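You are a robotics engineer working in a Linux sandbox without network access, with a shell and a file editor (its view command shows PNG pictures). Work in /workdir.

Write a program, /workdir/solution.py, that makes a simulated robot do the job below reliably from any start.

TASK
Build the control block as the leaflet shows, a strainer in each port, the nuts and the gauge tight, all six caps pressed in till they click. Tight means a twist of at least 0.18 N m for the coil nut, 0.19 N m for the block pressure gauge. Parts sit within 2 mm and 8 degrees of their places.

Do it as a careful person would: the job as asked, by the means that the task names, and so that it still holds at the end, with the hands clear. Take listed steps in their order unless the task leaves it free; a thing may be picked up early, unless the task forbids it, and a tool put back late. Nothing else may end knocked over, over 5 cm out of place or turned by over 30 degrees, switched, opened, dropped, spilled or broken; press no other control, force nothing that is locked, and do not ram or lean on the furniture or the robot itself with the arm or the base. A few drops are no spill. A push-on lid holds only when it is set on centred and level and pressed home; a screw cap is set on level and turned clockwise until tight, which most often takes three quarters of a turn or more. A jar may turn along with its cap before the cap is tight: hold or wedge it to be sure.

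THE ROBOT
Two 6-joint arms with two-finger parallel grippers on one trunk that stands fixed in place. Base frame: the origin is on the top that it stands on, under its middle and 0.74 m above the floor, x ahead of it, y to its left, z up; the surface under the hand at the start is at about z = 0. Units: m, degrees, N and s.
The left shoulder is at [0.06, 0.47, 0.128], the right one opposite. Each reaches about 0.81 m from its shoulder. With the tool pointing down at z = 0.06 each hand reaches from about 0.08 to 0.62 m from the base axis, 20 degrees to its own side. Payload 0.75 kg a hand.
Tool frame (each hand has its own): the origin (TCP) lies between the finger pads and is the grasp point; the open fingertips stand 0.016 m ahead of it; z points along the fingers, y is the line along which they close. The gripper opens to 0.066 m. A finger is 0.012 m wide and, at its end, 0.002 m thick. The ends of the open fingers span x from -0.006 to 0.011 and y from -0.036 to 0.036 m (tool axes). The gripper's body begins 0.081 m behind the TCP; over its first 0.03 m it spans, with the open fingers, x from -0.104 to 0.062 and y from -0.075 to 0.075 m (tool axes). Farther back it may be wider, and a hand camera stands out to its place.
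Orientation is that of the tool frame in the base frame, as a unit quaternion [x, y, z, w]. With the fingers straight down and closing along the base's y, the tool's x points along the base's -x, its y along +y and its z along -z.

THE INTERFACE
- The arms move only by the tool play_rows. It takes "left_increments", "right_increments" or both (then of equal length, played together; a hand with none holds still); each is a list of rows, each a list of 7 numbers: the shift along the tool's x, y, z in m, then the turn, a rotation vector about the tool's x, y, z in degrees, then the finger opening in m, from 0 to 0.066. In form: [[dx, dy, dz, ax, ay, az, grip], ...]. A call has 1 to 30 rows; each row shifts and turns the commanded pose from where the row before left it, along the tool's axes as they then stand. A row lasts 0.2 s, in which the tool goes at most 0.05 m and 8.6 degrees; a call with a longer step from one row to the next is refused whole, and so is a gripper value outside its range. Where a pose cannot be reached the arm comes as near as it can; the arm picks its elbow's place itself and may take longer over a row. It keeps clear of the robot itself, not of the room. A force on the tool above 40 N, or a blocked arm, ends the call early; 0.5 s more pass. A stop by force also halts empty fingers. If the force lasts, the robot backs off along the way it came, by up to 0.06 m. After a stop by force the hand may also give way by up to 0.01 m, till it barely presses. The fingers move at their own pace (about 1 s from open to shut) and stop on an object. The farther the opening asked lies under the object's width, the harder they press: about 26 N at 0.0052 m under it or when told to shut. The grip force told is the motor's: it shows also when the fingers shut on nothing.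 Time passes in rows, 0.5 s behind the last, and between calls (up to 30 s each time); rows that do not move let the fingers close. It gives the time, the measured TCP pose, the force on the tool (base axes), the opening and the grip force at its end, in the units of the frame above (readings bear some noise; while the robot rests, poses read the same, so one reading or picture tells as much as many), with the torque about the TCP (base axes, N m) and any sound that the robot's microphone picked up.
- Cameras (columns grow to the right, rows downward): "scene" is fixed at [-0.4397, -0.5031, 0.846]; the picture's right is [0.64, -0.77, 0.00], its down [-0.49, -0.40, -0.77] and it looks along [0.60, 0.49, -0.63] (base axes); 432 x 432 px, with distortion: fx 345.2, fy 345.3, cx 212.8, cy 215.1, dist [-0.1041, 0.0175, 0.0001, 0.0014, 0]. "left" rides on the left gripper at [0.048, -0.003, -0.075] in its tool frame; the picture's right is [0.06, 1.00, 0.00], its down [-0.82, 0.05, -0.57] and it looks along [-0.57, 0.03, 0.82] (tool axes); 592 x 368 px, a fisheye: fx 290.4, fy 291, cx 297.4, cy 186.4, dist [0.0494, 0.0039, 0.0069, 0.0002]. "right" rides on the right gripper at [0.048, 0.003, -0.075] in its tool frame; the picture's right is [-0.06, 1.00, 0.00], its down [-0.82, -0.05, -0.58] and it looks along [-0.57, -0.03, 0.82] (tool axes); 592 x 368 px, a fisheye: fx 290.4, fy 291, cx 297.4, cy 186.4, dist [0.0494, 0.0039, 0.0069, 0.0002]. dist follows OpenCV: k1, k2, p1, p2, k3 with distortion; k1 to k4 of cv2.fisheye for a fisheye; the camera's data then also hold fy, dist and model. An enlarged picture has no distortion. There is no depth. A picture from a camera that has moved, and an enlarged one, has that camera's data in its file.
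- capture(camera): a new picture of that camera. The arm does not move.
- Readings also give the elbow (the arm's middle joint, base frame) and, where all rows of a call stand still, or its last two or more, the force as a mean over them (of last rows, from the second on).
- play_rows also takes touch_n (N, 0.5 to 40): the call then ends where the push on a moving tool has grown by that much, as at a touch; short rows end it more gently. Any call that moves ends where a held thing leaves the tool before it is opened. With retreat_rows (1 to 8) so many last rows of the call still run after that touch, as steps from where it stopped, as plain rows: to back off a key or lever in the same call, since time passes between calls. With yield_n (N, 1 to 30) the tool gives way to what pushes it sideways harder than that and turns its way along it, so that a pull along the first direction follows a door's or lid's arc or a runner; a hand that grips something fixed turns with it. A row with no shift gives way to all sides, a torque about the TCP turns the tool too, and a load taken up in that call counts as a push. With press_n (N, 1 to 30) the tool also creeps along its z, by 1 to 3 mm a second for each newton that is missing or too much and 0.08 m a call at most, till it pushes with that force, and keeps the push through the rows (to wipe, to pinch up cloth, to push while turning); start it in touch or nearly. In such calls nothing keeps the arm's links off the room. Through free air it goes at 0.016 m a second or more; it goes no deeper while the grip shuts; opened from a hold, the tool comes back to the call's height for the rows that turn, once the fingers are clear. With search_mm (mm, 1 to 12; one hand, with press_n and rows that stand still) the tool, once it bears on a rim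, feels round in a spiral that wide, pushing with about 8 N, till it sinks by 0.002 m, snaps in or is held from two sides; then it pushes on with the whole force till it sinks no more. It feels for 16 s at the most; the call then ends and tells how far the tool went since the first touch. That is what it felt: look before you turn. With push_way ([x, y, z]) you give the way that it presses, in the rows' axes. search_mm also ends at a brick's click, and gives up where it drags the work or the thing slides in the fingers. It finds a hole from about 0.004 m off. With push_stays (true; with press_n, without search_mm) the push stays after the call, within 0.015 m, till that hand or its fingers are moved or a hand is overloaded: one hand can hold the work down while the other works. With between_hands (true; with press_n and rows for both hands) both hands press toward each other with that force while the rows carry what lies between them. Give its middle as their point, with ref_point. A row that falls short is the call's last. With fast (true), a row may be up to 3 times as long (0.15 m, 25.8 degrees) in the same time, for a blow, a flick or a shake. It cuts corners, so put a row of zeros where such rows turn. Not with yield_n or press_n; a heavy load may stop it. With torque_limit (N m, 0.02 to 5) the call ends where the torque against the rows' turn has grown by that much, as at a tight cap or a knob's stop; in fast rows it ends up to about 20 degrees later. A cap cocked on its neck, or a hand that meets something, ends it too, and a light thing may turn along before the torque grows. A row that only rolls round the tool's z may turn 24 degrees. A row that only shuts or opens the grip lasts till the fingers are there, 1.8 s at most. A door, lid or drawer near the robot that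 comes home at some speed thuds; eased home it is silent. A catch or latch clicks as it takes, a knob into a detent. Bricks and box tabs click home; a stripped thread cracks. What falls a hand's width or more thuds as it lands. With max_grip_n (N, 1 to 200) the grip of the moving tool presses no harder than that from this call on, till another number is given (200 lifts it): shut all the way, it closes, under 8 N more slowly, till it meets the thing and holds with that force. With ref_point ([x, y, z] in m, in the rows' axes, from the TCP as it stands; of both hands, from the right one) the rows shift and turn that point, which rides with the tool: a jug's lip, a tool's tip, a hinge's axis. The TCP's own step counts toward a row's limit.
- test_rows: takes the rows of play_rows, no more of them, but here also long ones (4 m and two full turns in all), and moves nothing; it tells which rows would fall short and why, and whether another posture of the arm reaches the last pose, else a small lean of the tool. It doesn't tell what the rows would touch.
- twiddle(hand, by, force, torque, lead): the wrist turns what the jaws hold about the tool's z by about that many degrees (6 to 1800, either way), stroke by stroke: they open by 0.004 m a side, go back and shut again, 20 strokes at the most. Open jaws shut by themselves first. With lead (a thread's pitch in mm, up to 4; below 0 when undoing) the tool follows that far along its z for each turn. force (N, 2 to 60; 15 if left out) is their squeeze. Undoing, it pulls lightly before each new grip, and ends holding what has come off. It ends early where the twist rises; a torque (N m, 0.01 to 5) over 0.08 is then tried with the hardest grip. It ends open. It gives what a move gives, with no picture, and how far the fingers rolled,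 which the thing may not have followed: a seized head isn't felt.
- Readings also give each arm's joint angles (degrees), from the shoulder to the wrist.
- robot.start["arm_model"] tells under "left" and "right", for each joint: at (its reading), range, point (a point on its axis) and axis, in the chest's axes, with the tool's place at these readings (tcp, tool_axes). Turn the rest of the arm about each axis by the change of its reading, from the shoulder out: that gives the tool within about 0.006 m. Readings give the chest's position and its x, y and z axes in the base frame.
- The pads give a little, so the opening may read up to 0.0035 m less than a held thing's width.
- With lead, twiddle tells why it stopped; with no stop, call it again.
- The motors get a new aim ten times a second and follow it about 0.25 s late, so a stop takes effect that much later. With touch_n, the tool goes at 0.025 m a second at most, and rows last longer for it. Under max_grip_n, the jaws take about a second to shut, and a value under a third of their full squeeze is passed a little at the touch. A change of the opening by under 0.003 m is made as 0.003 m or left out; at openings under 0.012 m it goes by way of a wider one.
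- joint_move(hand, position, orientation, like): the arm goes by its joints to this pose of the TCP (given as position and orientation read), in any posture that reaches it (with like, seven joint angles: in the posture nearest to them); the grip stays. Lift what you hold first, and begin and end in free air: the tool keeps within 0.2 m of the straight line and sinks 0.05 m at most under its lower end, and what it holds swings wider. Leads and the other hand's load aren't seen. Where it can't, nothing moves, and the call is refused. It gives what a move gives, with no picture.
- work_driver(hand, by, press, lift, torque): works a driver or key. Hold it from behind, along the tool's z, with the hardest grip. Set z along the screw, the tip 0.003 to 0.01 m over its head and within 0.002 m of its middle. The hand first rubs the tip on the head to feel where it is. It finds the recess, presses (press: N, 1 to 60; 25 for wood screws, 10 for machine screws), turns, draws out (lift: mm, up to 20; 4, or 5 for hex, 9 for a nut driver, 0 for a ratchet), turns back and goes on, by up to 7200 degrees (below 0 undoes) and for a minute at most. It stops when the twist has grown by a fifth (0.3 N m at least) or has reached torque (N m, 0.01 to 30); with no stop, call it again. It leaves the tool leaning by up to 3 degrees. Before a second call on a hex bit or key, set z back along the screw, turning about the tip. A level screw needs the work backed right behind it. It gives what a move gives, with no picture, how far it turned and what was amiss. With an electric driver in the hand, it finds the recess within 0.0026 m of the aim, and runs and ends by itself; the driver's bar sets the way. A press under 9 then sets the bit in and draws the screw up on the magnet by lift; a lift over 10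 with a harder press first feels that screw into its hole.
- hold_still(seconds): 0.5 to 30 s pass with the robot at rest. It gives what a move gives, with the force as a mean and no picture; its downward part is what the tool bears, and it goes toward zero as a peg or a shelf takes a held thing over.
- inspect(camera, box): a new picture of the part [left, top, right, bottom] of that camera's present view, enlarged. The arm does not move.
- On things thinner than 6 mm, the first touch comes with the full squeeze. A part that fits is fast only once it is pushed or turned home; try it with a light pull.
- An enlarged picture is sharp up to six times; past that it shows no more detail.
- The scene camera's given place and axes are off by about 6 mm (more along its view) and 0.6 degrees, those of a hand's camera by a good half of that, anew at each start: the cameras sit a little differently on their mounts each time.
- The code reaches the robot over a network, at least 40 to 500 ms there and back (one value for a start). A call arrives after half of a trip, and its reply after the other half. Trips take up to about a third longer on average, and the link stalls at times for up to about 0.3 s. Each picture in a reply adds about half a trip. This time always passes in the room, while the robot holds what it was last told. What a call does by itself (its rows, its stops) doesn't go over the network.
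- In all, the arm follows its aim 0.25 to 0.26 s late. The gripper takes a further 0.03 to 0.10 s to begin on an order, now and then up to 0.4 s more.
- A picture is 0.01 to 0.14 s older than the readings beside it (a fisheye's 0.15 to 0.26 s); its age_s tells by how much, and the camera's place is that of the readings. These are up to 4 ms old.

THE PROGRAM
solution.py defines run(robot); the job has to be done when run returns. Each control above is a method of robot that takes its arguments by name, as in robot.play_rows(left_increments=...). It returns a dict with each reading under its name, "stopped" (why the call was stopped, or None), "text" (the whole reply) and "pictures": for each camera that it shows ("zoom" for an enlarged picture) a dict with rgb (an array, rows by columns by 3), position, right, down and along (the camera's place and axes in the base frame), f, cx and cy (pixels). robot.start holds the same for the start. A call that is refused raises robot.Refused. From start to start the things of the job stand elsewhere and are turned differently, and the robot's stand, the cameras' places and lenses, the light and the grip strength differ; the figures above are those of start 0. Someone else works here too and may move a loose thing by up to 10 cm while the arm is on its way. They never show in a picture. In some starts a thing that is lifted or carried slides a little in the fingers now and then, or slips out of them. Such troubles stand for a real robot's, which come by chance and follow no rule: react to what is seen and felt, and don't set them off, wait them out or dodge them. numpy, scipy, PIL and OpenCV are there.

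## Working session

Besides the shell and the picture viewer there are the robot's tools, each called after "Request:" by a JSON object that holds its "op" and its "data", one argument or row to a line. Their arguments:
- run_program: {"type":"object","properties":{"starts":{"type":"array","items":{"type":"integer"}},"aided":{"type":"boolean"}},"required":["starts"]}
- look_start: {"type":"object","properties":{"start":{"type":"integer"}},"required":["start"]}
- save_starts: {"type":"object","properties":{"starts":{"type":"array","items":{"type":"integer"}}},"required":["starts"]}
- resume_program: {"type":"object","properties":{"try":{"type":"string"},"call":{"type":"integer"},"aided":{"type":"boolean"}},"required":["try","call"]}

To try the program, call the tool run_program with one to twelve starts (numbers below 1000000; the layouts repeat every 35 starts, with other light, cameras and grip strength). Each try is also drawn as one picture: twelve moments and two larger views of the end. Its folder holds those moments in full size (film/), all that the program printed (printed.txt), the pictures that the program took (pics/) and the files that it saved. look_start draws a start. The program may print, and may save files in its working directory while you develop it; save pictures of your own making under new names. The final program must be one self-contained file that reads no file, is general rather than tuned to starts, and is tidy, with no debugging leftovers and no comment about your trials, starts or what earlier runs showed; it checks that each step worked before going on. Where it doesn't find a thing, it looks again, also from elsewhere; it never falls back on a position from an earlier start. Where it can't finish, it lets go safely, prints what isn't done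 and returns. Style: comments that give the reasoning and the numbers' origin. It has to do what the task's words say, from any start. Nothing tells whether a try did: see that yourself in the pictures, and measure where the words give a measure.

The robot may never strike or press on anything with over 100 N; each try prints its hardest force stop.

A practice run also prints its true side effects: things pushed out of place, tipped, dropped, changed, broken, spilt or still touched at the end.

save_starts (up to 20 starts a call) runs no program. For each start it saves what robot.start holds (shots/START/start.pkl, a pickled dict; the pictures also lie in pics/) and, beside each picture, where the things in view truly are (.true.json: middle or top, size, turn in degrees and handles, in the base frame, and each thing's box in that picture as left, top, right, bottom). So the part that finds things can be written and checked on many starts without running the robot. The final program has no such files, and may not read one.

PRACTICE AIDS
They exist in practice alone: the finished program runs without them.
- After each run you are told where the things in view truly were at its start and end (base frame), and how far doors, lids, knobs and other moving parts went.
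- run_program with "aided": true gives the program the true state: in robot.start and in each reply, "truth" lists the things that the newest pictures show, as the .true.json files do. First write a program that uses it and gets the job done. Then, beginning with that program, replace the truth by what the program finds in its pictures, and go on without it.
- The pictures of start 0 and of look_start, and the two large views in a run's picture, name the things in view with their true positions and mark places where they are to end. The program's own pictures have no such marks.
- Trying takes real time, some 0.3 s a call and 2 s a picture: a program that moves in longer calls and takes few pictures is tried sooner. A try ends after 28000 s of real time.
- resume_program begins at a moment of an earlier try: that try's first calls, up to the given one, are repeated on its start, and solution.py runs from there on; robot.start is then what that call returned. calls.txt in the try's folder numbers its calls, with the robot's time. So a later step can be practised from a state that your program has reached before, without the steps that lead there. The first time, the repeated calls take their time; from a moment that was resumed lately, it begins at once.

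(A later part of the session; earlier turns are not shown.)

```bash
cd /workdir; cat dev/src/10_geom.py dev/src/20_vision.py
```

```text
import functools
import itertools
import re

import cv2
import numpy as np
from scipy.ndimage import gaussian_filter1d
from scipy.optimize import linear_sum_assignment
from scipy.sparse.csgraph import dijkstra
from scipy.spatial.transform import Rotation

MM = 0.001
DEG = np.pi / 180
EX, EY, EZ = np.eye(3)
norm = np.linalg.norm


class Setback(Exception):
    """A step did not go as planned; the caller looks again and retries."""


# ---------------------------------------------------------------- poses (4 x 4 matrices, or stacks of them)

def about(axis, angle):
    i, j = (axis + 1) % 3, (axis + 2) % 3
    R = np.zeros(np.shape(angle) + (3, 3))
    R[..., axis, axis] = 1
    R[..., i, i] = R[..., j, j] = np.cos(angle)
    R[..., j, i] = np.sin(angle)
    R[..., i, j] = -R[..., j, i]
    return R


rx, ry, rz = (functools.partial(about, axis) for axis in range(3))


def turn(rotvec):
    return cv2.Rodrigues(np.array(rotvec, float))[0]


def rotvec(R):
    return Rotation.from_matrix(R[:3, :3]).as_rotvec()


def pose(p=(0, 0, 0), R=np.eye(3)):
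    T = np.zeros(np.broadcast_shapes(np.shape(p)[:-1], R.shape[:-2]) + (4, 4))
    T[..., :3, :3], T[..., :3, 3], T[..., 3, 3] = R, p, 1
    return T


def inv(T):
    return pose(-T[:3, 3] @ T[:3, :3], T[:3, :3].T)


def apply(T, X):
    return np.asarray(X) @ T[:3, :3].T + T[:3, 3]


def nudge(x):
    """The pose made of a shift x[:3] and a rotation vector x[3:]."""
    return pose(x[:3], turn(x[3:]))


def offset(A, B):
    """Shift and rotation vector that lead from pose A to pose B, in A's axes."""
    D = inv(A) @ B
    return np.r_[D[:3, 3], rotvec(D)]


def moved(T, shift):
    return pose(T[..., :3, 3] + shift, T[..., :3, :3])


def pivoted(point, motion):
    """The motion, made about `point` instead of the origin."""
    return pose(point) @ motion @ pose(-np.asarray(point))


def unit(v):
    return np.asarray(v) / (norm(v, axis=-1, keepdims=True) + 1e-12)


def angle_between(a, b):
    return np.arccos(np.clip(unit(a) @ unit(b), -1, 1))


def swing(a, b):
    """The shortest rotation that takes direction a to direction b."""
    return turn(unit(np.cross(a, b)) * angle_between(a, b))


def heading(v):
    return np.arctan2(v[..., 1], v[..., 0])


def wrap(a):
    return (a + np.pi) % (2 * np.pi) - np.pi


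def downward(yaw, lean=0.0):
    """Fingers down; the camera looks towards `yaw`, and `lean` tips the fingers that way too."""
    return rz(yaw) @ ry(np.pi - lean)


# ---------------------------------------------------------------- arm kinematics
# Link lengths and joint ranges are those of robot.start["arm_model"]. The ranges keep a margin,
# and keep the elbow and the wrist from stretching out straight.

SIDE = {"left": -1.0, "right": 1.0}
UPPER_ARM, UPPER_ARM_BEND, FOREARM, HAND = 0.30592, 11.248 * DEG, 0.29986, 0.19972
JOINT_LOW = np.array([-170, -100, 19, -110, 12, -171]) * DEG
JOINT_HIGH = np.array([170, 68, 174, 110, 123, 171]) * DEG


def shoulder(hand):
    return np.array([0.06, -0.47 * SIDE[hand], 0.128])


def links(hand, q):
    """Elbow, wrist and tool pose for the joint angles q."""
    q = np.asarray(q).T
    waist = rz(q[0])
    elbow = shoulder(hand) + (waist @ ry(q[1] + UPPER_ARM_BEND))[..., 2] * UPPER_ARM
    fore = waist @ ry(q[1] + q[2])
    wrist = elbow + fore[..., 2] * FOREARM
    R = fore @ rz(q[3]) @ ry(q[4]) @ rz(q[5])
    return elbow, wrist, pose(wrist + R[..., 2] * HAND, R)


def forward(hand, q):
    return links(hand, q)[2]


def jacobian(hand, q, point=(0, 0, 0)):
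    """How the tool's `point` moves with each joint."""
    X = forward(hand, q + np.eye(7, 6, -1) * 1e-5) @ np.r_[point, 1]
    return (X[1:, :3] - X[0, :3]).T / 1e-5


def inverse(hand, T):
    """Joint angles (elbow up) for a tool pose; a stretched arm if it is out of reach."""
    w = T[..., :3, 3] - T[..., :3, 2] * HAND - shoulder(hand)
    bend = np.arccos(np.clip(((w * w).sum(-1) - UPPER_ARM ** 2 - FOREARM ** 2) / (2 * UPPER_ARM * FOREARM), -1, 1))
    lift = (np.arctan2(norm(w[..., :2], axis=-1), w[..., 2])
            - np.arctan2(FOREARM * np.sin(bend), UPPER_ARM + FOREARM * np.cos(bend)))
    M = ry(-lift - bend) @ rz(-heading(w)) @ T[..., :3, :3]
    return np.stack([heading(w), lift - UPPER_ARM_BEND, bend + UPPER_ARM_BEND, heading(M[..., 2]),
                     np.arccos(np.clip(M[..., 2, 2], -1, 1)), np.arctan2(M[..., 2, 1], -M[..., 2, 0])], -1)
# ---------------------------------------------------------------- fitting outlines to pictures

# Weights of red, green and blue that make a picture's brightness, and its contrast to blue.
BRIGHT, WARM = np.full(3, 1 / 3), np.array([1.0, 0.0, -1.0])


class View:
    """An enlarged (pinhole) picture of a hand camera with the readings that belong to it."""

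    def __init__(self, picture, arm):
        self.arm, self.q = arm, arm.q.copy()
        self.f, self.centre = picture["f"], np.array([picture["cx"], picture["cy"]])
        self.told = inv(arm.reading) @ camera_pose(picture)
        self.rgb = cv2.GaussianBlur(np.asarray(picture["rgb"], np.uint8), (0, 0), 0.6)
        self.size = len(self.rgb)
        self.hidden = self.fingers = self.cover(finger_corners(arm.width, arm.mount_doubt), self.in_tool)

    @property
    def in_tool(self):
        return self.arm.mount @ self.told

    @property
    def camera(self):
        return self.arm.tool_at(self.q) @ self.in_tool

    def pixels(self, Y):
        return Y[..., :2] / Y[..., 2:] * self.f + self.centre

    def on_level(self, uv, z):
        """Where the rays through pixels meet the level z, and their depth there."""
        camera, uv = self.camera, np.asarray(uv)
        ray = np.concatenate([(uv - self.centre) / self.f, np.ones_like(uv[..., :1])], -1) @ camera[:3, :3].T
        depth = (z - camera[2, 3]) / np.minimum(ray[..., 2], -1e-6)
        return camera[:3, 3] + depth[..., None] * ray, depth

    def cover(self, lumps, camera):
        """The pixels that convex lumps (each given by its corners) cover, seen from `camera`."""
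        mask, near, seen_from = np.zeros((self.size, self.size), np.uint8), 4 * MM, inv(camera)
        for corners in lumps:
            Y = apply(seen_from, corners)
            a, b = Y[Y[:, 2] > near][:, None], Y[Y[:, 2] <= near]
            if len(a):
                cut = a + (b - a) * (a[..., 2:] - near) / (a[..., 2:] - b[:, 2:])
                uv = self.pixels(np.r_[a[:, 0], cut.reshape(-1, 3)])
                cv2.fillConvexPoly(mask, cv2.convexHull(np.round(uv * 4).astype(np.int32)), 1, cv2.LINE_8, 2)
        return mask

    def covered(self, lumps, camera=None):
        """The pixels that the fingers, their load or the lumps cover, with a border for what is not exact."""
        if self.arm.load:
            lumps = lumps + [apply(self.arm.tool, lump) for lump in self.arm.load.lumps()]
        mask = self.fingers | self.cover(lumps, self.camera if camera is None else camera)
        return cv2.dilate(mask, np.ones((5, 5), np.uint8))


def camera_pose(picture):
    u, _, vt = np.linalg.svd(np.stack([picture["right"], picture["down"], picture["along"]], 1))
    return pose(picture["position"], u @ vt)


def finger_corners(width, grow):
    """The two wedge-shaped fingers in the tool frame, as measured in the hand cameras' pictures."""
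    return [[(x * (half + grow), side * (width / 2 + y), z)
             for z, half, inner, outer in ((0.016 + grow, 0.005, 0.0, 0.003), (-0.045, 0.027, 0.006, 0.027))
             for x in (-1, 1) for y in (inner - grow, outer + grow)] for side in (-1, 1)]


class Outline:
    """Points on a thing's edges with their tangent, outward side, colour weights and polarity."""

    def __init__(self):
        self.pieces = []

    def add(self, points, along, outward, tint, sign):
        count = len(points)
        self.pieces.append((points, np.broadcast_to(along, (count, 3)), np.broadcast_to(outward, (count, 3)),
                            np.broadcast_to(tint, (count, 3)), np.full(count, sign)))

    def circle(self, centre, radius, count, tint=BRIGHT, sign=0, slope=0.0):
        a = (np.arange(count) + 0.5) * 2 * np.pi / count
        out = np.stack([np.cos(a), np.sin(a), 0 * a], 1)
        self.add(np.asarray(centre) + radius * out, np.cross(EZ, out),
                 out * np.cos(slope) + EZ * np.sin(slope), tint, sign)

    def line(self, a, b, outward, count, tint=BRIGHT, sign=0):
        a, b = np.array(a, float), np.array(b, float)
        self.add(a + (np.arange(count)[:, None] + 0.5) / count * (b - a), unit(b - a), outward, tint, sign)

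    def flanks(self, eye, foot, radius, height, count, tint=BRIGHT, sign=0):
        """The two lines where an upright cylinder's side turns away from the eye."""
        d = (eye - foot)[:2]
        if norm(d) > radius * 1.05:
            for side in (-1, 1):
                out = rz(heading(d) + side * np.arccos(radius / norm(d)))[:, 0]
                self.line(foot + out * radius, foot + out * radius + EZ * height, out, count, tint, sign)

    def arrays(self):
        return [np.concatenate(column) for column in zip(*self.pieces)]


def behind_box(eye, X, low, high):
    d = X - eye
    d = np.where(np.abs(d) < 1e-9, 1e-9, d)
    t0, t1 = (np.array(low) - eye) / d, (np.array(high) - eye) / d
    return np.maximum(np.minimum(t0, t1).max(1), 0) < np.minimum(np.maximum(t0, t1).min(1), 1)


def behind_cylinder(eye, X, centre, radius, z0, z1):
    d = X - eye
    dz = np.where(np.abs(d[:, 2]) < 1e-9, 1e-9, d[:, 2])
    ta, tb = (z0 - eye[2]) / dz, (z1 - eye[2]) / dz
    first, last = np.maximum(np.minimum(ta, tb), 0), np.minimum(np.maximum(ta, tb), 1)
    e = eye[:2] - np.array(centre[:2])
    t = np.clip(-(d[:, :2] @ e) / ((d[:, :2] ** 2).sum(1) + 1e-12), first, last)
    return (first < last) & (norm(e + t[:, None] * d[:, :2], axis=1) < radius)


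def edge_candidates(view, uv, normal, tint, sign, reach):
    """Offsets (px) and strengths of the three best edges across each outline point."""
    s = np.arange(-reach - 3, reach + 3.01, 0.5, dtype=np.float32)
    sideways = normal[:, ::-1] * [-1, 1]
    profile = 0
    for k in (-1.5, 0, 1.5):
        at = (uv[:, None] + s[:, None] * normal[:, None] + k * sideways[:, None]).astype(np.float32)
        profile = profile + cv2.remap(view.rgb, at, None, cv2.INTER_LINEAR, borderMode=cv2.BORDER_REPLICATE) / 3
    profile = (profile * tint[:, None]).sum(2)
    drop = -2 * gaussian_filter1d(profile, 1.4, axis=1, order=1)
    drop = np.where(sign[:, None] == 0, np.abs(drop), drop * sign[:, None])
    a, b, c = drop[:, 5:-7], drop[:, 6:-6], drop[:, 7:-5]
    peak = np.where((b > a) & (b >= c) & (b > 2.0), b, 0)
    best = np.argsort(-peak, 1)[:, :3]
    a, b, c, peak = (np.take_along_axis(m, best, 1) for m in (a, b, c, peak))
    return s[6:-6][best] + 0.25 * (a - c) / np.minimum(a - 2 * b + c, -1e-6) * (peak > 0), peak


def visible_outline(view, outline, T):
    X, along, outward, tint, sign = outline(inv(T)[:3, 3])
    ahead = apply(T, X)[:, 2] > 0.02
    X, along, outward, tint, sign = (a[ahead] for a in (X, along, outward, tint, sign))
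    uv = view.pixels(apply(T, X))
    normal = unit(view.pixels(apply(T, X + 1e-4 * along)) - uv)[:, ::-1] * [1, -1]
    normal *= np.sign(((view.pixels(apply(T, X + 1e-4 * outward)) - uv) * normal).sum(1))[:, None]
    at = np.clip(uv, 0, view.size - 1).astype(int)
    seen = (uv > 5).all(1) & (uv < view.size - 6).all(1) & (view.hidden[at[:, 1], at[:, 0]] == 0)
    return X[seen], uv[seen], normal[seen], tint[seen], sign[seen]


class Fit:
    """Moves a model until its outline lies on the picture's edges.

    placing(x) is the model's pose in the camera's frame and `spread` the doubt in each number of
    x. The search across the outline narrows through `reaches` (px). `share` is the part of the
    outline that ends within a pixel of an edge, `information` the weight of the result.
    """

    def __init__(self, view, outline, placing, spread, reaches, slack=1.0):
        spread = np.asarray(spread, float)
        self.x, self.count, self.share, self.score = np.zeros(len(spread)), 0, 0.0, 0.0
        for reach in reaches:
            self.T = placing(self.x)
            X, uv, normal, tint, sign = visible_outline(view, outline, self.T)
            if len(X) < 8:
                return
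            found, strength = edge_candidates(view, uv, normal, tint, sign, reach)
            J = np.array([((view.pixels(apply(placing(self.x + d), X)) - uv) * normal).sum(1) / 1e-5
                          for d in np.eye(len(spread)) * 1e-5]).T
            trust = strength / (strength + 8) * np.sqrt(strength / (strength.max(1, keepdims=True) + 1e-6))
            step = np.zeros(len(spread))
            for sigma in np.geomspace(reach / 1.5, max(reach / 5, 0.45 * slack), 6):
                w = trust * np.exp(-0.5 * ((found - (J @ step)[:, None]) / sigma) ** 2)
                w /= (w.sum(1, keepdims=True) + 0.1) * 4 * sigma ** 2
                self.information = J.T @ (J * w.sum(1)[:, None])
                step = np.linalg.solve(self.information + np.diag(spread ** -2),
                                       J.T @ (w * found).sum(1) - self.x / spread ** 2)
            self.x = self.x + step
        self.T = placing(self.x)
        gap = np.where(strength > 3, np.abs(found - (J @ step)[:, None]), 99).min(1) / slack
        self.count, self.share = int((gap < 1).sum()), float((gap < 1).mean())
        self.score = float(np.exp(-gap ** 2).mean())


# ---------------------------------------------------------------- the block
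# Measured in hand-camera pictures; origin under the body's middle, x from the ports to the rail.

BLOCK_TOP, STEM_TOP = 0.056, 0.127
PORTS = [np.array([-0.036, -0.0024 + 0.065 * k, BLOCK_TOP]) for k in (1, 0, -1)]
STEMS = [np.array([0.0252, 0.0302 + 0.065 * k, BLOCK_TOP]) for k in (1, 0, -1)]
GAUGE_HOLE = np.array([0.025, -0.102, BLOCK_TOP])
HOLES = np.array(PORTS + [GAUGE_HOLE])


def block_outline(eye):
    edges, chamfer = Outline(), 1.1 * MM
    for port in PORTS:
        edges.circle(port, 0.0072, 24, BRIGHT, -1)
    edges.circle(GAUGE_HOLE, 0.00645, 24, BRIGHT, -1)
    for stem in STEMS:
        edges.circle((*stem[:2], STEM_TOP), 0.00645, 16, BRIGHT, 1)
        edges.flanks(eye, stem + EZ * 0.012, 0.0065, 0.039, 8)
    for axis, side in itertools.product((0, 1), (-1, 1)):
        out, along, count = side * np.eye(3)[axis], np.eye(3)[1 - axis], (50, 20)[axis]
        half, length = (0.055, 0.135)[axis], (0.129, 0.049)[axis]
        beyond = (eye @ out - half) / (eye[2] - BLOCK_TOP)
        middle = (out * (half - chamfer) + EZ * BLOCK_TOP if beyond < -1
                  else out * half + EZ * (BLOCK_TOP - chamfer if beyond < 0 else 0.012))
        edges.line(middle - along * length, middle + along * length, out, count, WARM, 1)
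        half, length = (0.0649, 0.1598)[axis], (0.156, 0.061)[axis]
        middle = out * half + EZ * (0.012 if eye @ out < half else 0)
        edges.line(middle - along * length, middle + along * length, out, count, BRIGHT, -1)
    for x, y in itertools.product((-0.054, 0.054), (-0.149, 0.149)):
        edges.circle((x, y, 0.012), 0.0075, 12, BRIGHT, 1)
    if eye[0] < 0.036:
        edges.line((0.0461, -0.059, BLOCK_TOP), (0.0461, 0.1247, BLOCK_TOP), -EX, 30, BRIGHT, -1)
    columns = edges.arrays()
    X = columns[0] + unit(eye - columns[0]) * 0.003
    hidden = (behind_box(eye, X, (-0.0535, -0.1335, 0), (0.0535, 0.1335, BLOCK_TOP - 0.0002))
              | behind_box(eye, X, (0.0464, -0.06, 0), (0.05, 0.126, 0.079)))
    for stem in STEMS:
        hidden |= behind_cylinder(eye, X, stem, 0.0062, 0, STEM_TOP - 0.0003)
        hidden |= behind_cylinder(eye, X, stem, 0.015, 0, BLOCK_TOP + 0.007)
    return [column[~hidden] for column in columns]


def fit_block(view, guess, shift, tilt, reaches):
    """Fits the block, starting from its pose `guess` in the camera's frame."""
    pivot = pose((0, 0, 0.15))
    rest = inv(pivot) @ guess
    fit = Fit(view, block_outline, lambda x: pivot @ nudge(x) @ rest, [shift] * 3 + [tilt] * 3, reaches)
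    fit.pivot = pivot
    return fit


def search_block(view):
    """Finds the block without a prior: any two dark ellipses may be two of its four holes."""
    bright = view.rgb.mean(2).astype(np.uint8)
    dark = bright < 0.45 * cv2.morphologyEx(bright, cv2.MORPH_CLOSE, np.ones((61, 61), np.uint8))
    holes = []
    for contour in cv2.findContours(dark.astype(np.uint8), cv2.RETR_LIST, cv2.CHAIN_APPROX_NONE)[0]:
        if len(contour) >= 16:
            uv, (short, long), _ = cv2.fitEllipse(contour)
            place, depth = view.on_level(uv, BLOCK_TOP)
            if (short > 4 and abs(cv2.contourArea(contour) / (np.pi * short * long / 4) - 1) < 0.06
                    and 0.008 < np.sqrt(short * long) * depth / view.f < 0.02):
                holes.append(place)
    guesses = []
    for (a, b), (m, n) in itertools.product(itertools.combinations(holes, 2), itertools.permutations(HOLES, 2)):
        yaw = wrap(heading(b - a) - heading(n - m))
        if abs(norm(a - b) / norm(m - n) - 1) < 0.12 and abs(yaw) < 40 * DEG:  # the ports face the robot
            T = pose((a + b) / 2 - rz(yaw) @ (m + n) / 2, rz(yaw))
            gaps = norm(apply(T, HOLES)[:, None] - holes, axis=2).min(1)
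            guesses.append((np.minimum(gaps, 0.02).sum(), T))
    best = None
    for _, T in sorted(guesses, key=lambda guess: guess[0])[:12]:
        fit = fit_block(view, inv(view.camera) @ T, 0.02, 0.06, (14, 10, 6, 3, 2))
        if best is None or fit.count > best.count:
            best = fit
        if best.share > 0.8 and best.count > 120:
            break
    return best if best is not None and best.share > 0.65 and best.count > 100 else None


class Calibration:
    """Explains all sightings of the block by its place and by errors in each arm.

    The task tells that a hand lies some millimetres and 2 to 6 degrees from its reading, and that
    a camera is a little off its mount. An offset in each joint, of the camera and of the arm's
    base account for that to about 0.2 mm; ARM_SPREAD is how large these are expected to be.
    """
    ARM_SPREAD = np.r_[np.array([1, 1, 1.5, 3, 3, 3]) * DEG, [3.5 * MM] * 3, [0.35 * DEG] * 3,
                       [5 * MM, 5 * MM, 2.5 * MM], [0.45 * DEG] * 2]
    NOISE = np.diag(np.r_[[0.15 * MM] * 3, [0.04 * DEG] * 3] ** 2)
    FOOT = 0.7 * MM  # the origin of the block's outline lies that far over the table

    def __init__(self, arms):
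        self.arms, self.sightings, self.block = arms, [], None
        self.x = np.zeros(3 + len(self.ARM_SPREAD) * len(arms))

    def add(self, view, fit):
        doubt = np.linalg.inv(fit.information + np.eye(6)) + self.NOISE
        self.sightings.append((view.arm, view.q, view.told @ fit.pivot,
                               inv(fit.T) @ fit.pivot, np.linalg.cholesky(np.linalg.inv(doubt)).T))
        if self.block is None:
            block = view.camera @ fit.T
            self.x[:3] = *block[:2, 3], heading(block[:, 0])
        errors = norm(self.solve()[-6 * len(self.sightings):].reshape(-1, 6), axis=1)
        if errors.max() > 12:  # far beyond the noise: that outline was fitted wrongly
            del self.sightings[errors.argmax()]
            self.solve()

    def solve(self):
        for _ in range(4):
            misfit = self.misfit(self.x)
            J = np.array([self.misfit(self.x + d) - misfit for d in np.eye(len(self.x)) * 1e-6]).T / 1e-6
            step = np.linalg.lstsq(J, -misfit, rcond=None)[0]
            self.x = self.x + step
            if np.abs(step).max() < 0.003:
                break
        return self.misfit(self.x)

    def misfit(self, x):
        """Hands the errors x to the arms and returns how badly they fit the priors and sightings."""
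        self.block, errors = pose((*x[:2], self.FOOT), rz(x[2])), x[3:].reshape(len(self.arms), -1)
        for arm, error in zip(self.arms, errors):
            arm.offsets, arm.mount = error[:6], pivoted(arm.lens[:3, 3], nudge(error[6:12]))
            arm.base = pivoted(shoulder(arm.hand) * (1, 1, 0), nudge(np.r_[error[12:], 0]))
        rows = [(errors / self.ARM_SPREAD).ravel()]
        for arm, q, told, seen, weight in self.sightings:
            D = inv(self.block @ seen) @ arm.tool_at(q) @ arm.mount @ told
            rows.append(weight @ np.r_[D[:3, 3], cv2.Rodrigues(D[:3, :3])[0].ravel()])
        return np.concatenate(rows)
```

```bash
cd /workdir; cat dev/src/25_parts.py dev/src/30_arm.py
```

```text
# ---------------------------------------------------------------- the parts
# Sizes (mm) were measured in close hand-camera pictures. A part's frame has its origin in the
# middle of its foot and z along its axis, the way up in which it is fitted.

RAY_STEPS = np.r_[0.5, 1, 1.7, 2.5, np.arange(3.5, 14, 1.5), np.arange(15, 66, 3)] * MM


class Shape:
    """What all parts have in common.

    `tint` weighs red, green and blue so as to set the part off from the blue table and the grey
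    block, `turns` are the ways it can rest (upright first), `lumps` its convex pieces and
    `holds` the ways to take it: closing axis, width, pad point, and the least and the most
    degrees by which the hand is swung round that axis, from above.
    """
    reversible, wobbly = False, None  # whether both ends are alike; a rest in which it is not to be set down

    def __init__(self, name, colour, tint, turns, lumps, holds, polarity=1):
        self.name, self.colour, self.tint, self.polarity = name, colour, np.array(tint), polarity
        self.lumps, self.holds, self.corners = lumps, holds, np.concatenate(lumps)
        self.low, self.high = self.corners.min(0), self.corners.max(0)
        self.middle, self.span = (self.low + self.high) / 2, norm(self.high - self.low) / 2
        self.rests = [pose(-EZ * (self.corners @ R[2]).min() - R @ self.middle * (1, 1, 0), R) for R in turns]

    def outline(self, eye):
        """The edges seen from `eye`; those against the background use the part's tint."""
        X, along, outward, tint, sign = self.edges(eye).arrays()
        ray = unit(eye - X)
        sunk = np.where(self.inside(X), 4 * MM, 0)[:, None, None]  # the gauge's hub lies under its rim
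        seen = ~self.inside(X[:, None] + (RAY_STEPS[:, None] + sunk) * ray[:, None]).any(1)
        X, along, outward, tint, sign, ray = (a[seen] for a in (X, along, outward, tint, sign, ray))
        aside = unit(np.cross(ray, along))
        aside *= np.sign((aside * outward).sum(1))[:, None] * 0.25 * MM
        rim = ~self.inside((X + aside)[:, None] - RAY_STEPS[:, None] * ray[:, None]).any(1) & (sign == 0)
        return X, along, outward, np.where(rim[:, None], self.tint, tint), np.where(rim, self.polarity, sign)

    def spins(self, rest):
        """Whether the part looks the same however it is turned about the vertical."""
        return self.round and abs(self.rests[rest][2, 2]) > 0.99

    def fit(self, view, placing, spread, reaches):
        return Fit(view, self.outline, placing, spread, reaches, slack=1.5)


class Turned(Shape):
    """A round part: its (radius, height) profile, further (radius, height, polarity) circles,
    the holds across it (height, least and most swing) and the tilts (degrees) at which it can lie."""
    round = True

    def __init__(self, name, colour, tint, profile, circles, across, tilts, polarity=1):
        self.profile = np.array(profile) * MM
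        self.circles = [(r * MM, z * MM, sign) for r, z, sign in circles]
        self.radius, self.height = self.profile.max(0)
        r, z = self.profile.T
        self.levels = z + np.arange(len(z)) * 1e-7
        ring = np.array([rz(a)[:, 0] for a in np.arange(24) * 15 * DEG])
        pieces = np.split(self.profile, np.flatnonzero(np.diff(z) == 0) + 1)
        lumps = [np.concatenate([ring * radius + EZ * level for radius, level in piece]) for piece in pieces]
        holds = [(EY, 2 * np.interp(level * MM, self.levels, r), EZ * level * MM, *swings) for level, *swings in across]
        holds.append((EZ, self.height, EZ * self.height / 2, 0, 0))
        self.reversible, self.flip = np.allclose(r, r[::-1]), pose(EZ * self.height, rx(np.pi))
        super().__init__(name, colour, tint, [ry(tilt * DEG) for tilt in (0, *tilts)], lumps, holds, polarity)

    def inside(self, X):
        radius = np.interp(X[..., 2], self.levels, self.profile[:, 0])
        return (norm(X[..., :2], axis=-1) < radius - 1e-4) & (X[..., 2] > 5e-5) & (X[..., 2] < self.height - 5e-5)

    def edges(self, eye):
        edges = Outline()
        chain = np.r_[[(0, 0)], self.profile, [(0, self.height)]]
        steps = unit(np.diff(chain, axis=0))
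        for (r, z), before, after in zip(self.profile, steps, steps[1:]):
            if before[0] * after[1] > before[1] * after[0]:  # hollow corners show no clear edge
                edges.circle((0, 0, z), r, int(20 + 1.5 * r / MM), slope=heading((before + after)[::-1] * [1, -1]))
        for (r0, z0), (r1, z1) in zip(self.profile, self.profile[1:]):
            if r0 == r1 and z1 - z0 > 3 * MM:
                edges.flanks(eye, EZ * z0, r0, z1 - z0, int((z1 - z0) / (1.5 * MM)))
        for r, z, sign in self.circles:
            edges.circle((0, 0, z), r, int(10 + 2.5 * r / MM), BRIGHT, sign)
        return edges


class Strainer(Turned):
    """The strainer: a grey mesh between two brass rings that are a little stouter."""

    def edges(self, eye):
        edges = super().edges(eye)
        for z, inward in ((3.9 * MM, 1), (18.1 * MM, -1)):
            near = (eye[2] - z) * inward < 0  # the nearer ring hides some mesh, the mesh some of the other ring
            edges.circle((0, 0, z), (6.9 if near else 6.5) * MM, 30, WARM, 1, inward * 90 * DEG)
            if near:
                edges.circle((0, 0, z - inward * 3.3 * MM), 4.9 * MM, 22)
        return edges


class Coil(Shape):
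    """The coil: a body round the bore and a terminal block on its -x side."""
    round, wobbly = False, 2  # on the terminal's end
    # middle x, half length, half width, corner radius, bottom, top
    BLOCKS = np.array([(0, 20, 18, 4.5, 0, 44), (-31, 12, 11.5, 2.5, 0, 28)]) * MM
    SOCKET = np.array([-31.5, 0, 28]) * MM
    BEVEL = 0.6 * MM

    def __init__(self):
        lumps = [np.array([(x + a * (length - c), b * (width - d), z) for a in (-1, 1) for b in (-1, 1)
                           for c, d in ((0, r / 2), (r / 2, 0)) for z in (z0, z1)])
                 for x, length, width, r, z0, z1 in self.BLOCKS]
        turns = [ry(a * DEG) for a in (0, 90, -90, 180)] + [rx(a * DEG) for a in (90, -90)]
        holds = [(EY, 0.036, EZ * 0.030, 0, 135), (EY, 0.036, EZ * 0.014, 90, 180), (EX, 0.040, EZ * 0.037, 0, 30),
                 (EZ, 0.044, EZ * 0.022, 0, 180)]
        super().__init__("coil", "black", -BRIGHT, turns, lumps, holds)

    def inside(self, X):
        found = False
        for x, length, width, r, z0, z1 in self.BLOCKS:
            d = norm(np.maximum(np.abs(X[..., :2] - (x, 0)) - (length - r, width - r), 0), axis=-1) - r
            e = np.abs(X[..., 2] - (z0 + z1) / 2) - (z1 - z0) / 2
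            found = found | ((d < -1e-4) & (e < -1e-4) & (d + e < -self.BEVEL - 1e-4))
        return found

    def edges(self, eye):
        edges = Outline()
        for x, length, width, r, z0, z1 in self.BLOCKS:
            for out, along, half, span in ((EX, EY, length, width), (EY, EX, width, length)):
                for side, (z, up), (a, b) in itertools.product((-1, 1), ((z0, -1), (z1, 1)), ((1, 0), (0, 1))):
                    middle = EX * x + side * out * (half - a * self.BEVEL) + EZ * (z - up * b * self.BEVEL)
                    edges.line(middle - along * (span - r), middle + along * (span - r),
                               side * out * (1 + b) + EZ * up * (1 + a), int(span / (2 * MM)))
            for a, b in itertools.product((-1, 1), (-1, 1)):
                edges.flanks(eye, np.array([x + a * (length - r), b * (width - r), z0 + MM]), r, z1 - z0 - 2 * MM, 10)
        for z in (0, 0.044):
            edges.circle((0, 0, z), 0.0069, 30, BRIGHT, -1)
        edges.circle(self.SOCKET, 0.0073, 30, BRIGHT, 1)
        return edges


STRAINER = Strainer("strainer", "metal", WARM, [(6.3, 0), (6.9, 0.6), (6.9, 21.4), (6.3, 22)],
                    [], [(18, 0, 90), (11, 80, 90)], [90])
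PORT_CAP = Turned("port cap", "red", (1, -1, 0),
                  [(5.8, 0), (7, 1.2), (7, 8), (13, 8), (13, 10.5), (10, 10.5), (10, 23), (9, 24)],
                  [], [(18.5, 0, 70), (3.5, 120, 180)], [48.6, 103.5, 180])
GAUGE = Turned("gauge", "metal", (1, 0, -0.5),
               [(5.3, 0), (6.1, 0.8), (6.1, 17.2), (8, 17.2), (8, 27), (23.4, 27), (24.3, 27.9), (24.3, 47.4),
                (24.3, 50), (23.8, 50.5)], [(22.2, 50.5, 0), (1.8, 48.8, -1)], [(41, 0, 180)], [56, 90, 180],
               polarity=0)
SPACER = Turned("spacer", "green", (-0.7, 1.4, -0.7), [(13.6, 0), (14, 0.4), (14, 8.6), (13.6, 9)],
                [(7.7, 9, 0), (7.7, 0, 0)], [(6, 0, 90)], [90])
COIL = Coil()
NUT = Turned("nut", "metal", WARM, [(12.6, 0), (13.2, 0.6), (13.2, 13.4), (12.6, 14)],
             [(6.8, 14, 0), (6.8, 0, 0)], [(7, 0, 90)], [90])
TERMINAL_CAP = Turned("terminal cap", "yellow", (0.4, 0.4, -0.8),
                      [(5.8, 0), (7, 1.2), (7, 8), (9.5, 8), (9.5, 22.6), (8.1, 24)],
                      [], [(17, 0, 135), (13, 135, 180)], [90, 180])
SHAPES = [STRAINER, PORT_CAP, GAUGE, SPACER, COIL, NUT, TERMINAL_CAP]
# ---------------------------------------------------------------- one arm

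OPEN = 0.066
PAD = np.array([0, 0, 0.012])  # the tapered fingers touch near their ends, this far ahead of the TCP
WIDE_VIEW = (126, 0, 466, 340)  # the part of a hand camera's picture that the gripper's body leaves free


class Arm:
    """Moves one arm to true poses. `q`, `reading` and `aim` are in the robot's own, uncorrected terms."""

    # Friction and weight make each joint stop short of its aim, so the aim has to lie this far beyond
    # it on the way down (first row) and up. SAG adds to that for each metre that the arm stands out
    # from the joint. These are measured values to start from; hop() keeps them up.
    LAG = np.array([[-0.3, 0.32, -0.3, 0, -0.07, -0.28], [0.3, 0.33, 0.15, 0, -0.05, 0.28]]) * DEG
    SAG = np.array([[0, -4.7, -2.2, 0, 0, 0], [0, -1.6, -0.9, 0, 0, 0]]) * DEG
    FINE = np.array([0.05, 0.1, 0.1, 0.1, 0.15, 0.4]) * DEG  # a joint that moves less has no clear way
    STIFFNESS = np.array([43, 265, 227, 78, 37, 10.4])  # N m per radian that a joint is held off its aim

    def __init__(self, robot, hand):
        self.robot, self.hand, self.lag = robot, hand, self.LAG.copy()
        self.offsets, self.base, self.mount, self.mount_doubt = np.zeros(6), np.eye(4), np.eye(4), 5 * MM
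        self.load = None  # the part in the fingers, with its pose in the tool frame
        self.berth = 0.126  # test_rows lets the hand come about this near to the arm's own foot
        self.sounds = []
        self.read(robot.start)
        self.aim, self.grip = self.reading, OPEN
        picture = robot.start["pictures"][hand]
        self.lens = inv(self.reading) @ camera_pose(picture)
        self.focal, self.centre = picture["f"], np.array([picture["cx"], picture["cy"]])
        self.frame = np.array(picture["rgb"].shape[1::-1])

    def read(self, reply):
        def get(name):
            return reply[f"{self.hand}_{name}"]
        self.reading = pose(get("position"), Rotation.from_quat(get("orientation")).as_matrix())
        self.angles, self.width = get("joint angles"), get("gripper_width")
        # The quaternion and the joint angles are both rounded to about 0.1 degrees; the position is finer.
        side, q = SIDE[self.hand], inverse(self.hand, self.reading)
        J = 10 * jacobian(self.hand, q)
        self.q = q + np.linalg.solve(1.3 * np.eye(6) + J.T @ J, np.delete(self.angles, 2) * (side, 1, 1, side, 1, side) * DEG - q)
        self.twist = -np.array(get("wrist_torque")) @ self.reading[:3, 2]  # against a clockwise turn
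        self.sounds += [line for line in reply.get("text", "").splitlines() if "heard" in line]

    def tool_at(self, q):
        return self.base @ forward(self.hand, q + self.offsets)

    @property
    def tool(self):
        return self.tool_at(self.q)

    def joints_for(self, T):
        return inverse(self.hand, inv(self.base) @ T) - self.offsets

    def allows(self, q):
        return ((q > JOINT_LOW) & (q < JOINT_HIGH)).all(-1) & (q[..., 2] + self.offsets[2] > JOINT_LOW[2])

    def look(self, point=None, radius=0.06):
        """A wide view, or one that is enlarged to show `radius` around a point."""
        box = WIDE_VIEW
        if point is not None:
            Y = apply(inv(self.tool @ self.mount @ self.lens), point)
            half = np.clip(self.focal * radius / norm(Y), 60, 170)
            middle = self.centre + self.focal * angle_between(Y, EZ) * unit(Y[:2])  # a fisheye maps angles
            middle = np.clip(middle, half, self.frame - half)
            box = np.r_[middle - half, middle + half]
        picture = self.robot.inspect(camera=self.hand, box=[int(edge) for edge in box])["pictures"]["zoom"]
        return View(picture, self)

    def send(self, rows, **options):
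        """Plays rows; returns why the robot stopped early, if it did."""
        try:
            reply = self.robot.play_rows(**{f"{self.hand}_increments": rows}, **options)
        except self.robot.Refused as refusal:
            return f"refused: {refusal}"
        self.read(reply)
        return reply["stopped"]

    def play(self, aims):
        for first in range(0, len(aims), 30):
            rows = []
            for aim in aims[first:first + 30]:
                step = offset(self.aim, aim)
                rows.append([*map(float, step[:3]), *map(float, step[3:] / DEG), self.grip])
                self.aim = aim
            stopped = self.send(rows)
            if stopped:
                self.sync()
                raise Setback(stopped)

    def set_grip(self, width):
        self.grip = float(np.clip(width, 0, OPEN))
        self.play([self.aim])

    def holding(self):
        """Whether there is still something between the fingers."""
        self.send([[0.0] * 7])
        return self.width > 0.005

    def snapped(self):
        """Whether a cap was heard to snap in, and not to pop out again."""
        return re.findall("snap|pop", " ".join(self.sounds))[-1:] == ["snap"]

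    def admits(self, T):
        """Whether the robot's own check lets the tool go straight to T."""
        step = offset(self.aim, forward(self.hand, self.lagged(self.joints_for(T), 0)))
        row = [*map(float, step[:3]), *map(float, step[3:] / DEG), self.grip]
        return "robot's body" not in self.robot.test_rows(**{f"{self.hand}_increments": [row]})["text"]

    def by_joints(self, aim):
        """A joint move to the aim; returns why the robot stopped early, if it did."""
        reply = self.robot.joint_move(hand=self.hand, position=aim[:3, 3].tolist(), like=self.angles,
                                      orientation=Rotation.from_matrix(aim[:3, :3]).as_quat().tolist())
        self.aim = aim
        self.read(reply)
        return reply["stopped"]

    def sync(self):
        """Makes the robot's commanded pose known again after a stop."""
        try:
            self.by_joints(forward(self.hand, self.lagged(self.q, 0)))
        except self.robot.Refused:
            self.aim = self.reading  # a stop leaves it at the measured pose

    def lagged(self, target, way):
        """The joint aim that brings the joints to `target` when they come from the side `way`."""
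        forearm = FOREARM * np.sin(target[1] + target[2])
        lag = self.lag + self.SAG * (0, UPPER_ARM * np.sin(target[1] + UPPER_ARM_BEND) + forearm, forearm, 0, 0, 0)
        return target + lag.mean(0) + (lag[1] - lag[0]) / 2 * way

    def steps(self, waypoints, stride=0.035):
        """Aims along straight joint-space legs, each within a row's limits, easing in and out."""
        path = np.array([inverse(self.hand, self.aim), *waypoints])
        path[:, 2] = np.maximum(path[:, 2], UPPER_ARM_BEND + 4 * DEG)
        fine = np.concatenate([np.linspace(a, b, 12)[:-1] for a, b in zip(path, path[1:])] + [path[-1:]])
        tools = forward(self.hand, fine)
        cost = [offset(a, b) for a, b in zip(tools, tools[1:])]
        cost = np.r_[0, np.cumsum([max(norm(c[:3]) / stride, norm(c[3:]) / (7 * DEG)) + 1e-9 for c in cost])]
        marks = np.linspace(0, cost[-1], int(np.ceil(cost[-1])) + 1)
        if len(marks) > 2:
            marks = np.sort(np.r_[marks, marks[1] / 3, marks[-1] - marks[1] / 3])
        aims = list(forward(self.hand, np.transpose([np.interp(marks[1:], cost, column) for column in fine.T])))
        return aims + aims[-1:]

    def follow(self, waypoints):
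        path = [self.q, *waypoints]
        self.play(self.steps([self.lagged(b, np.clip((b - a) / DEG, -1, 1)) for a, b in zip(path, path[1:])]))

    def glide(self, T, step=0.012):
        """Moves the tool along a straight line to T."""
        start = self.tool
        count = int(np.ceil(norm(T[:3, 3] - start[:3, 3]) / step + 1e-9))
        way = np.clip((self.joints_for(T) - self.q) / self.FINE, -1, 1)
        line = [self.joints_for(start @ nudge(offset(start, T) * k / count)) for k in range(1, count + 1)]
        self.play(self.steps([self.lagged(q, way) for q in line], step * 1.01))

    def rise(self, height):
        """Lifts the tool straight up, as far towards `height` as the arm reaches."""
        heights = np.linspace(height, 0, 10)
        self.glide(moved(self.tool, EZ * heights[self.allows(self.joints_for(
            moved(self.tool, EZ * heights[:, None]))).argmax()]))

    def hop(self, T, free=True):
        """A short move to T by the joints, which lands twice as closely as rows do.

        If it ends in free air, the lag is learnt from it: mostly from what exceeds the usual scatter.
        """
        target = self.joints_for(T)
        way = np.clip((target - self.q) / self.FINE, -1, 1)
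        try:
            stopped = self.by_joints(forward(self.hand, self.lagged(target, way)))
        except self.robot.Refused:
            return self.glide(T)
        if stopped:
            self.sync()
            raise Setback(stopped)
        record('hop', self.hand, target, way, self.lagged(target, way), self.q, free, self.load and self.load.shape.name)  #D
        if free:
            short = np.clip(target - self.q, -0.7 * DEG, 0.7 * DEG)
            short = 0.8 * short - 0.6 * np.clip(short, -0.25 * DEG, 0.25 * DEG)
            self.lag += short * (1, 1, 1, 0.5, 0.5, 0.5) * np.array([way == -1, way == 1])
            self.lag = np.clip(self.lag, self.LAG - DEG, self.LAG + DEG)

    def settle(self, T, tolerance, rise, point=PAD, tries=6):
        """Comes down to T, again and again till the readings put the tool's `point` where T would.

        Small corrections get lost in the joints' friction, while a fresh way down lands within about
        0.4 mm sideways. Returns what is still missing.
        """
        for n in range(tries):
            if n or (self.tool - T)[2, 3] < 3 * MM:
                self.hop(moved(T, EZ * 7 * MM))
            self.hop(T)
            miss, ease = apply(T, point) - apply(self.tool, point), 1 + 0.15 * n
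            if norm(miss[:2]) < tolerance * ease and abs(miss[2]) < rise * ease:
                break
        self.tries = n + 1  #D
        if norm(miss[:2]) > 2.5 * MM or abs(miss[2]) > 5 * MM:
            raise Setback("the hand does not get to its place")
        return miss

    def push(self, forces, point):
        """Bears down at the tool's `point` with one of the forces after the other, till something snaps.

        Each joint's aim is set off by as much as its share of the load bends it. An aim that merely
        lies lower would tilt the soft arm and push aslant.
        """
        rest = self.q
        bend = -jacobian(self.hand, rest + self.offsets, point)[2] / self.STIFFNESS
        way = np.clip(5 * bend / self.FINE, -1, 1)
        start = apply(self.tool, point)  #D
        for force in forces:
            if self.snapped():
                break
            self.play(self.steps([self.lagged(rest, way) + force * bend], 0.004))
            note('push', force, apply(self.tool, point) - start, np.round((self.q - rest) / DEG, 1).tolist(), STATE['reply'][self.hand + '_wrist_force'], self.sounds)  #D
        self.play(self.steps([self.lagged(self.q, way)], 0.01))  # eases off without pulling

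    def roll(self, by, step=22 * DEG, **options):
        """Turns the last joint alone, clockwise as seen from behind; returns why it stopped early."""
        count = int(abs(by) / step) + 1
        stopped = self.send([[0, 0, 0, 0, 0, float(by / count / DEG), self.grip]] * count, **options)
        self.aim = self.aim @ pose(R=rz(by))
        if stopped:
            self.sync()
        return stopped
```

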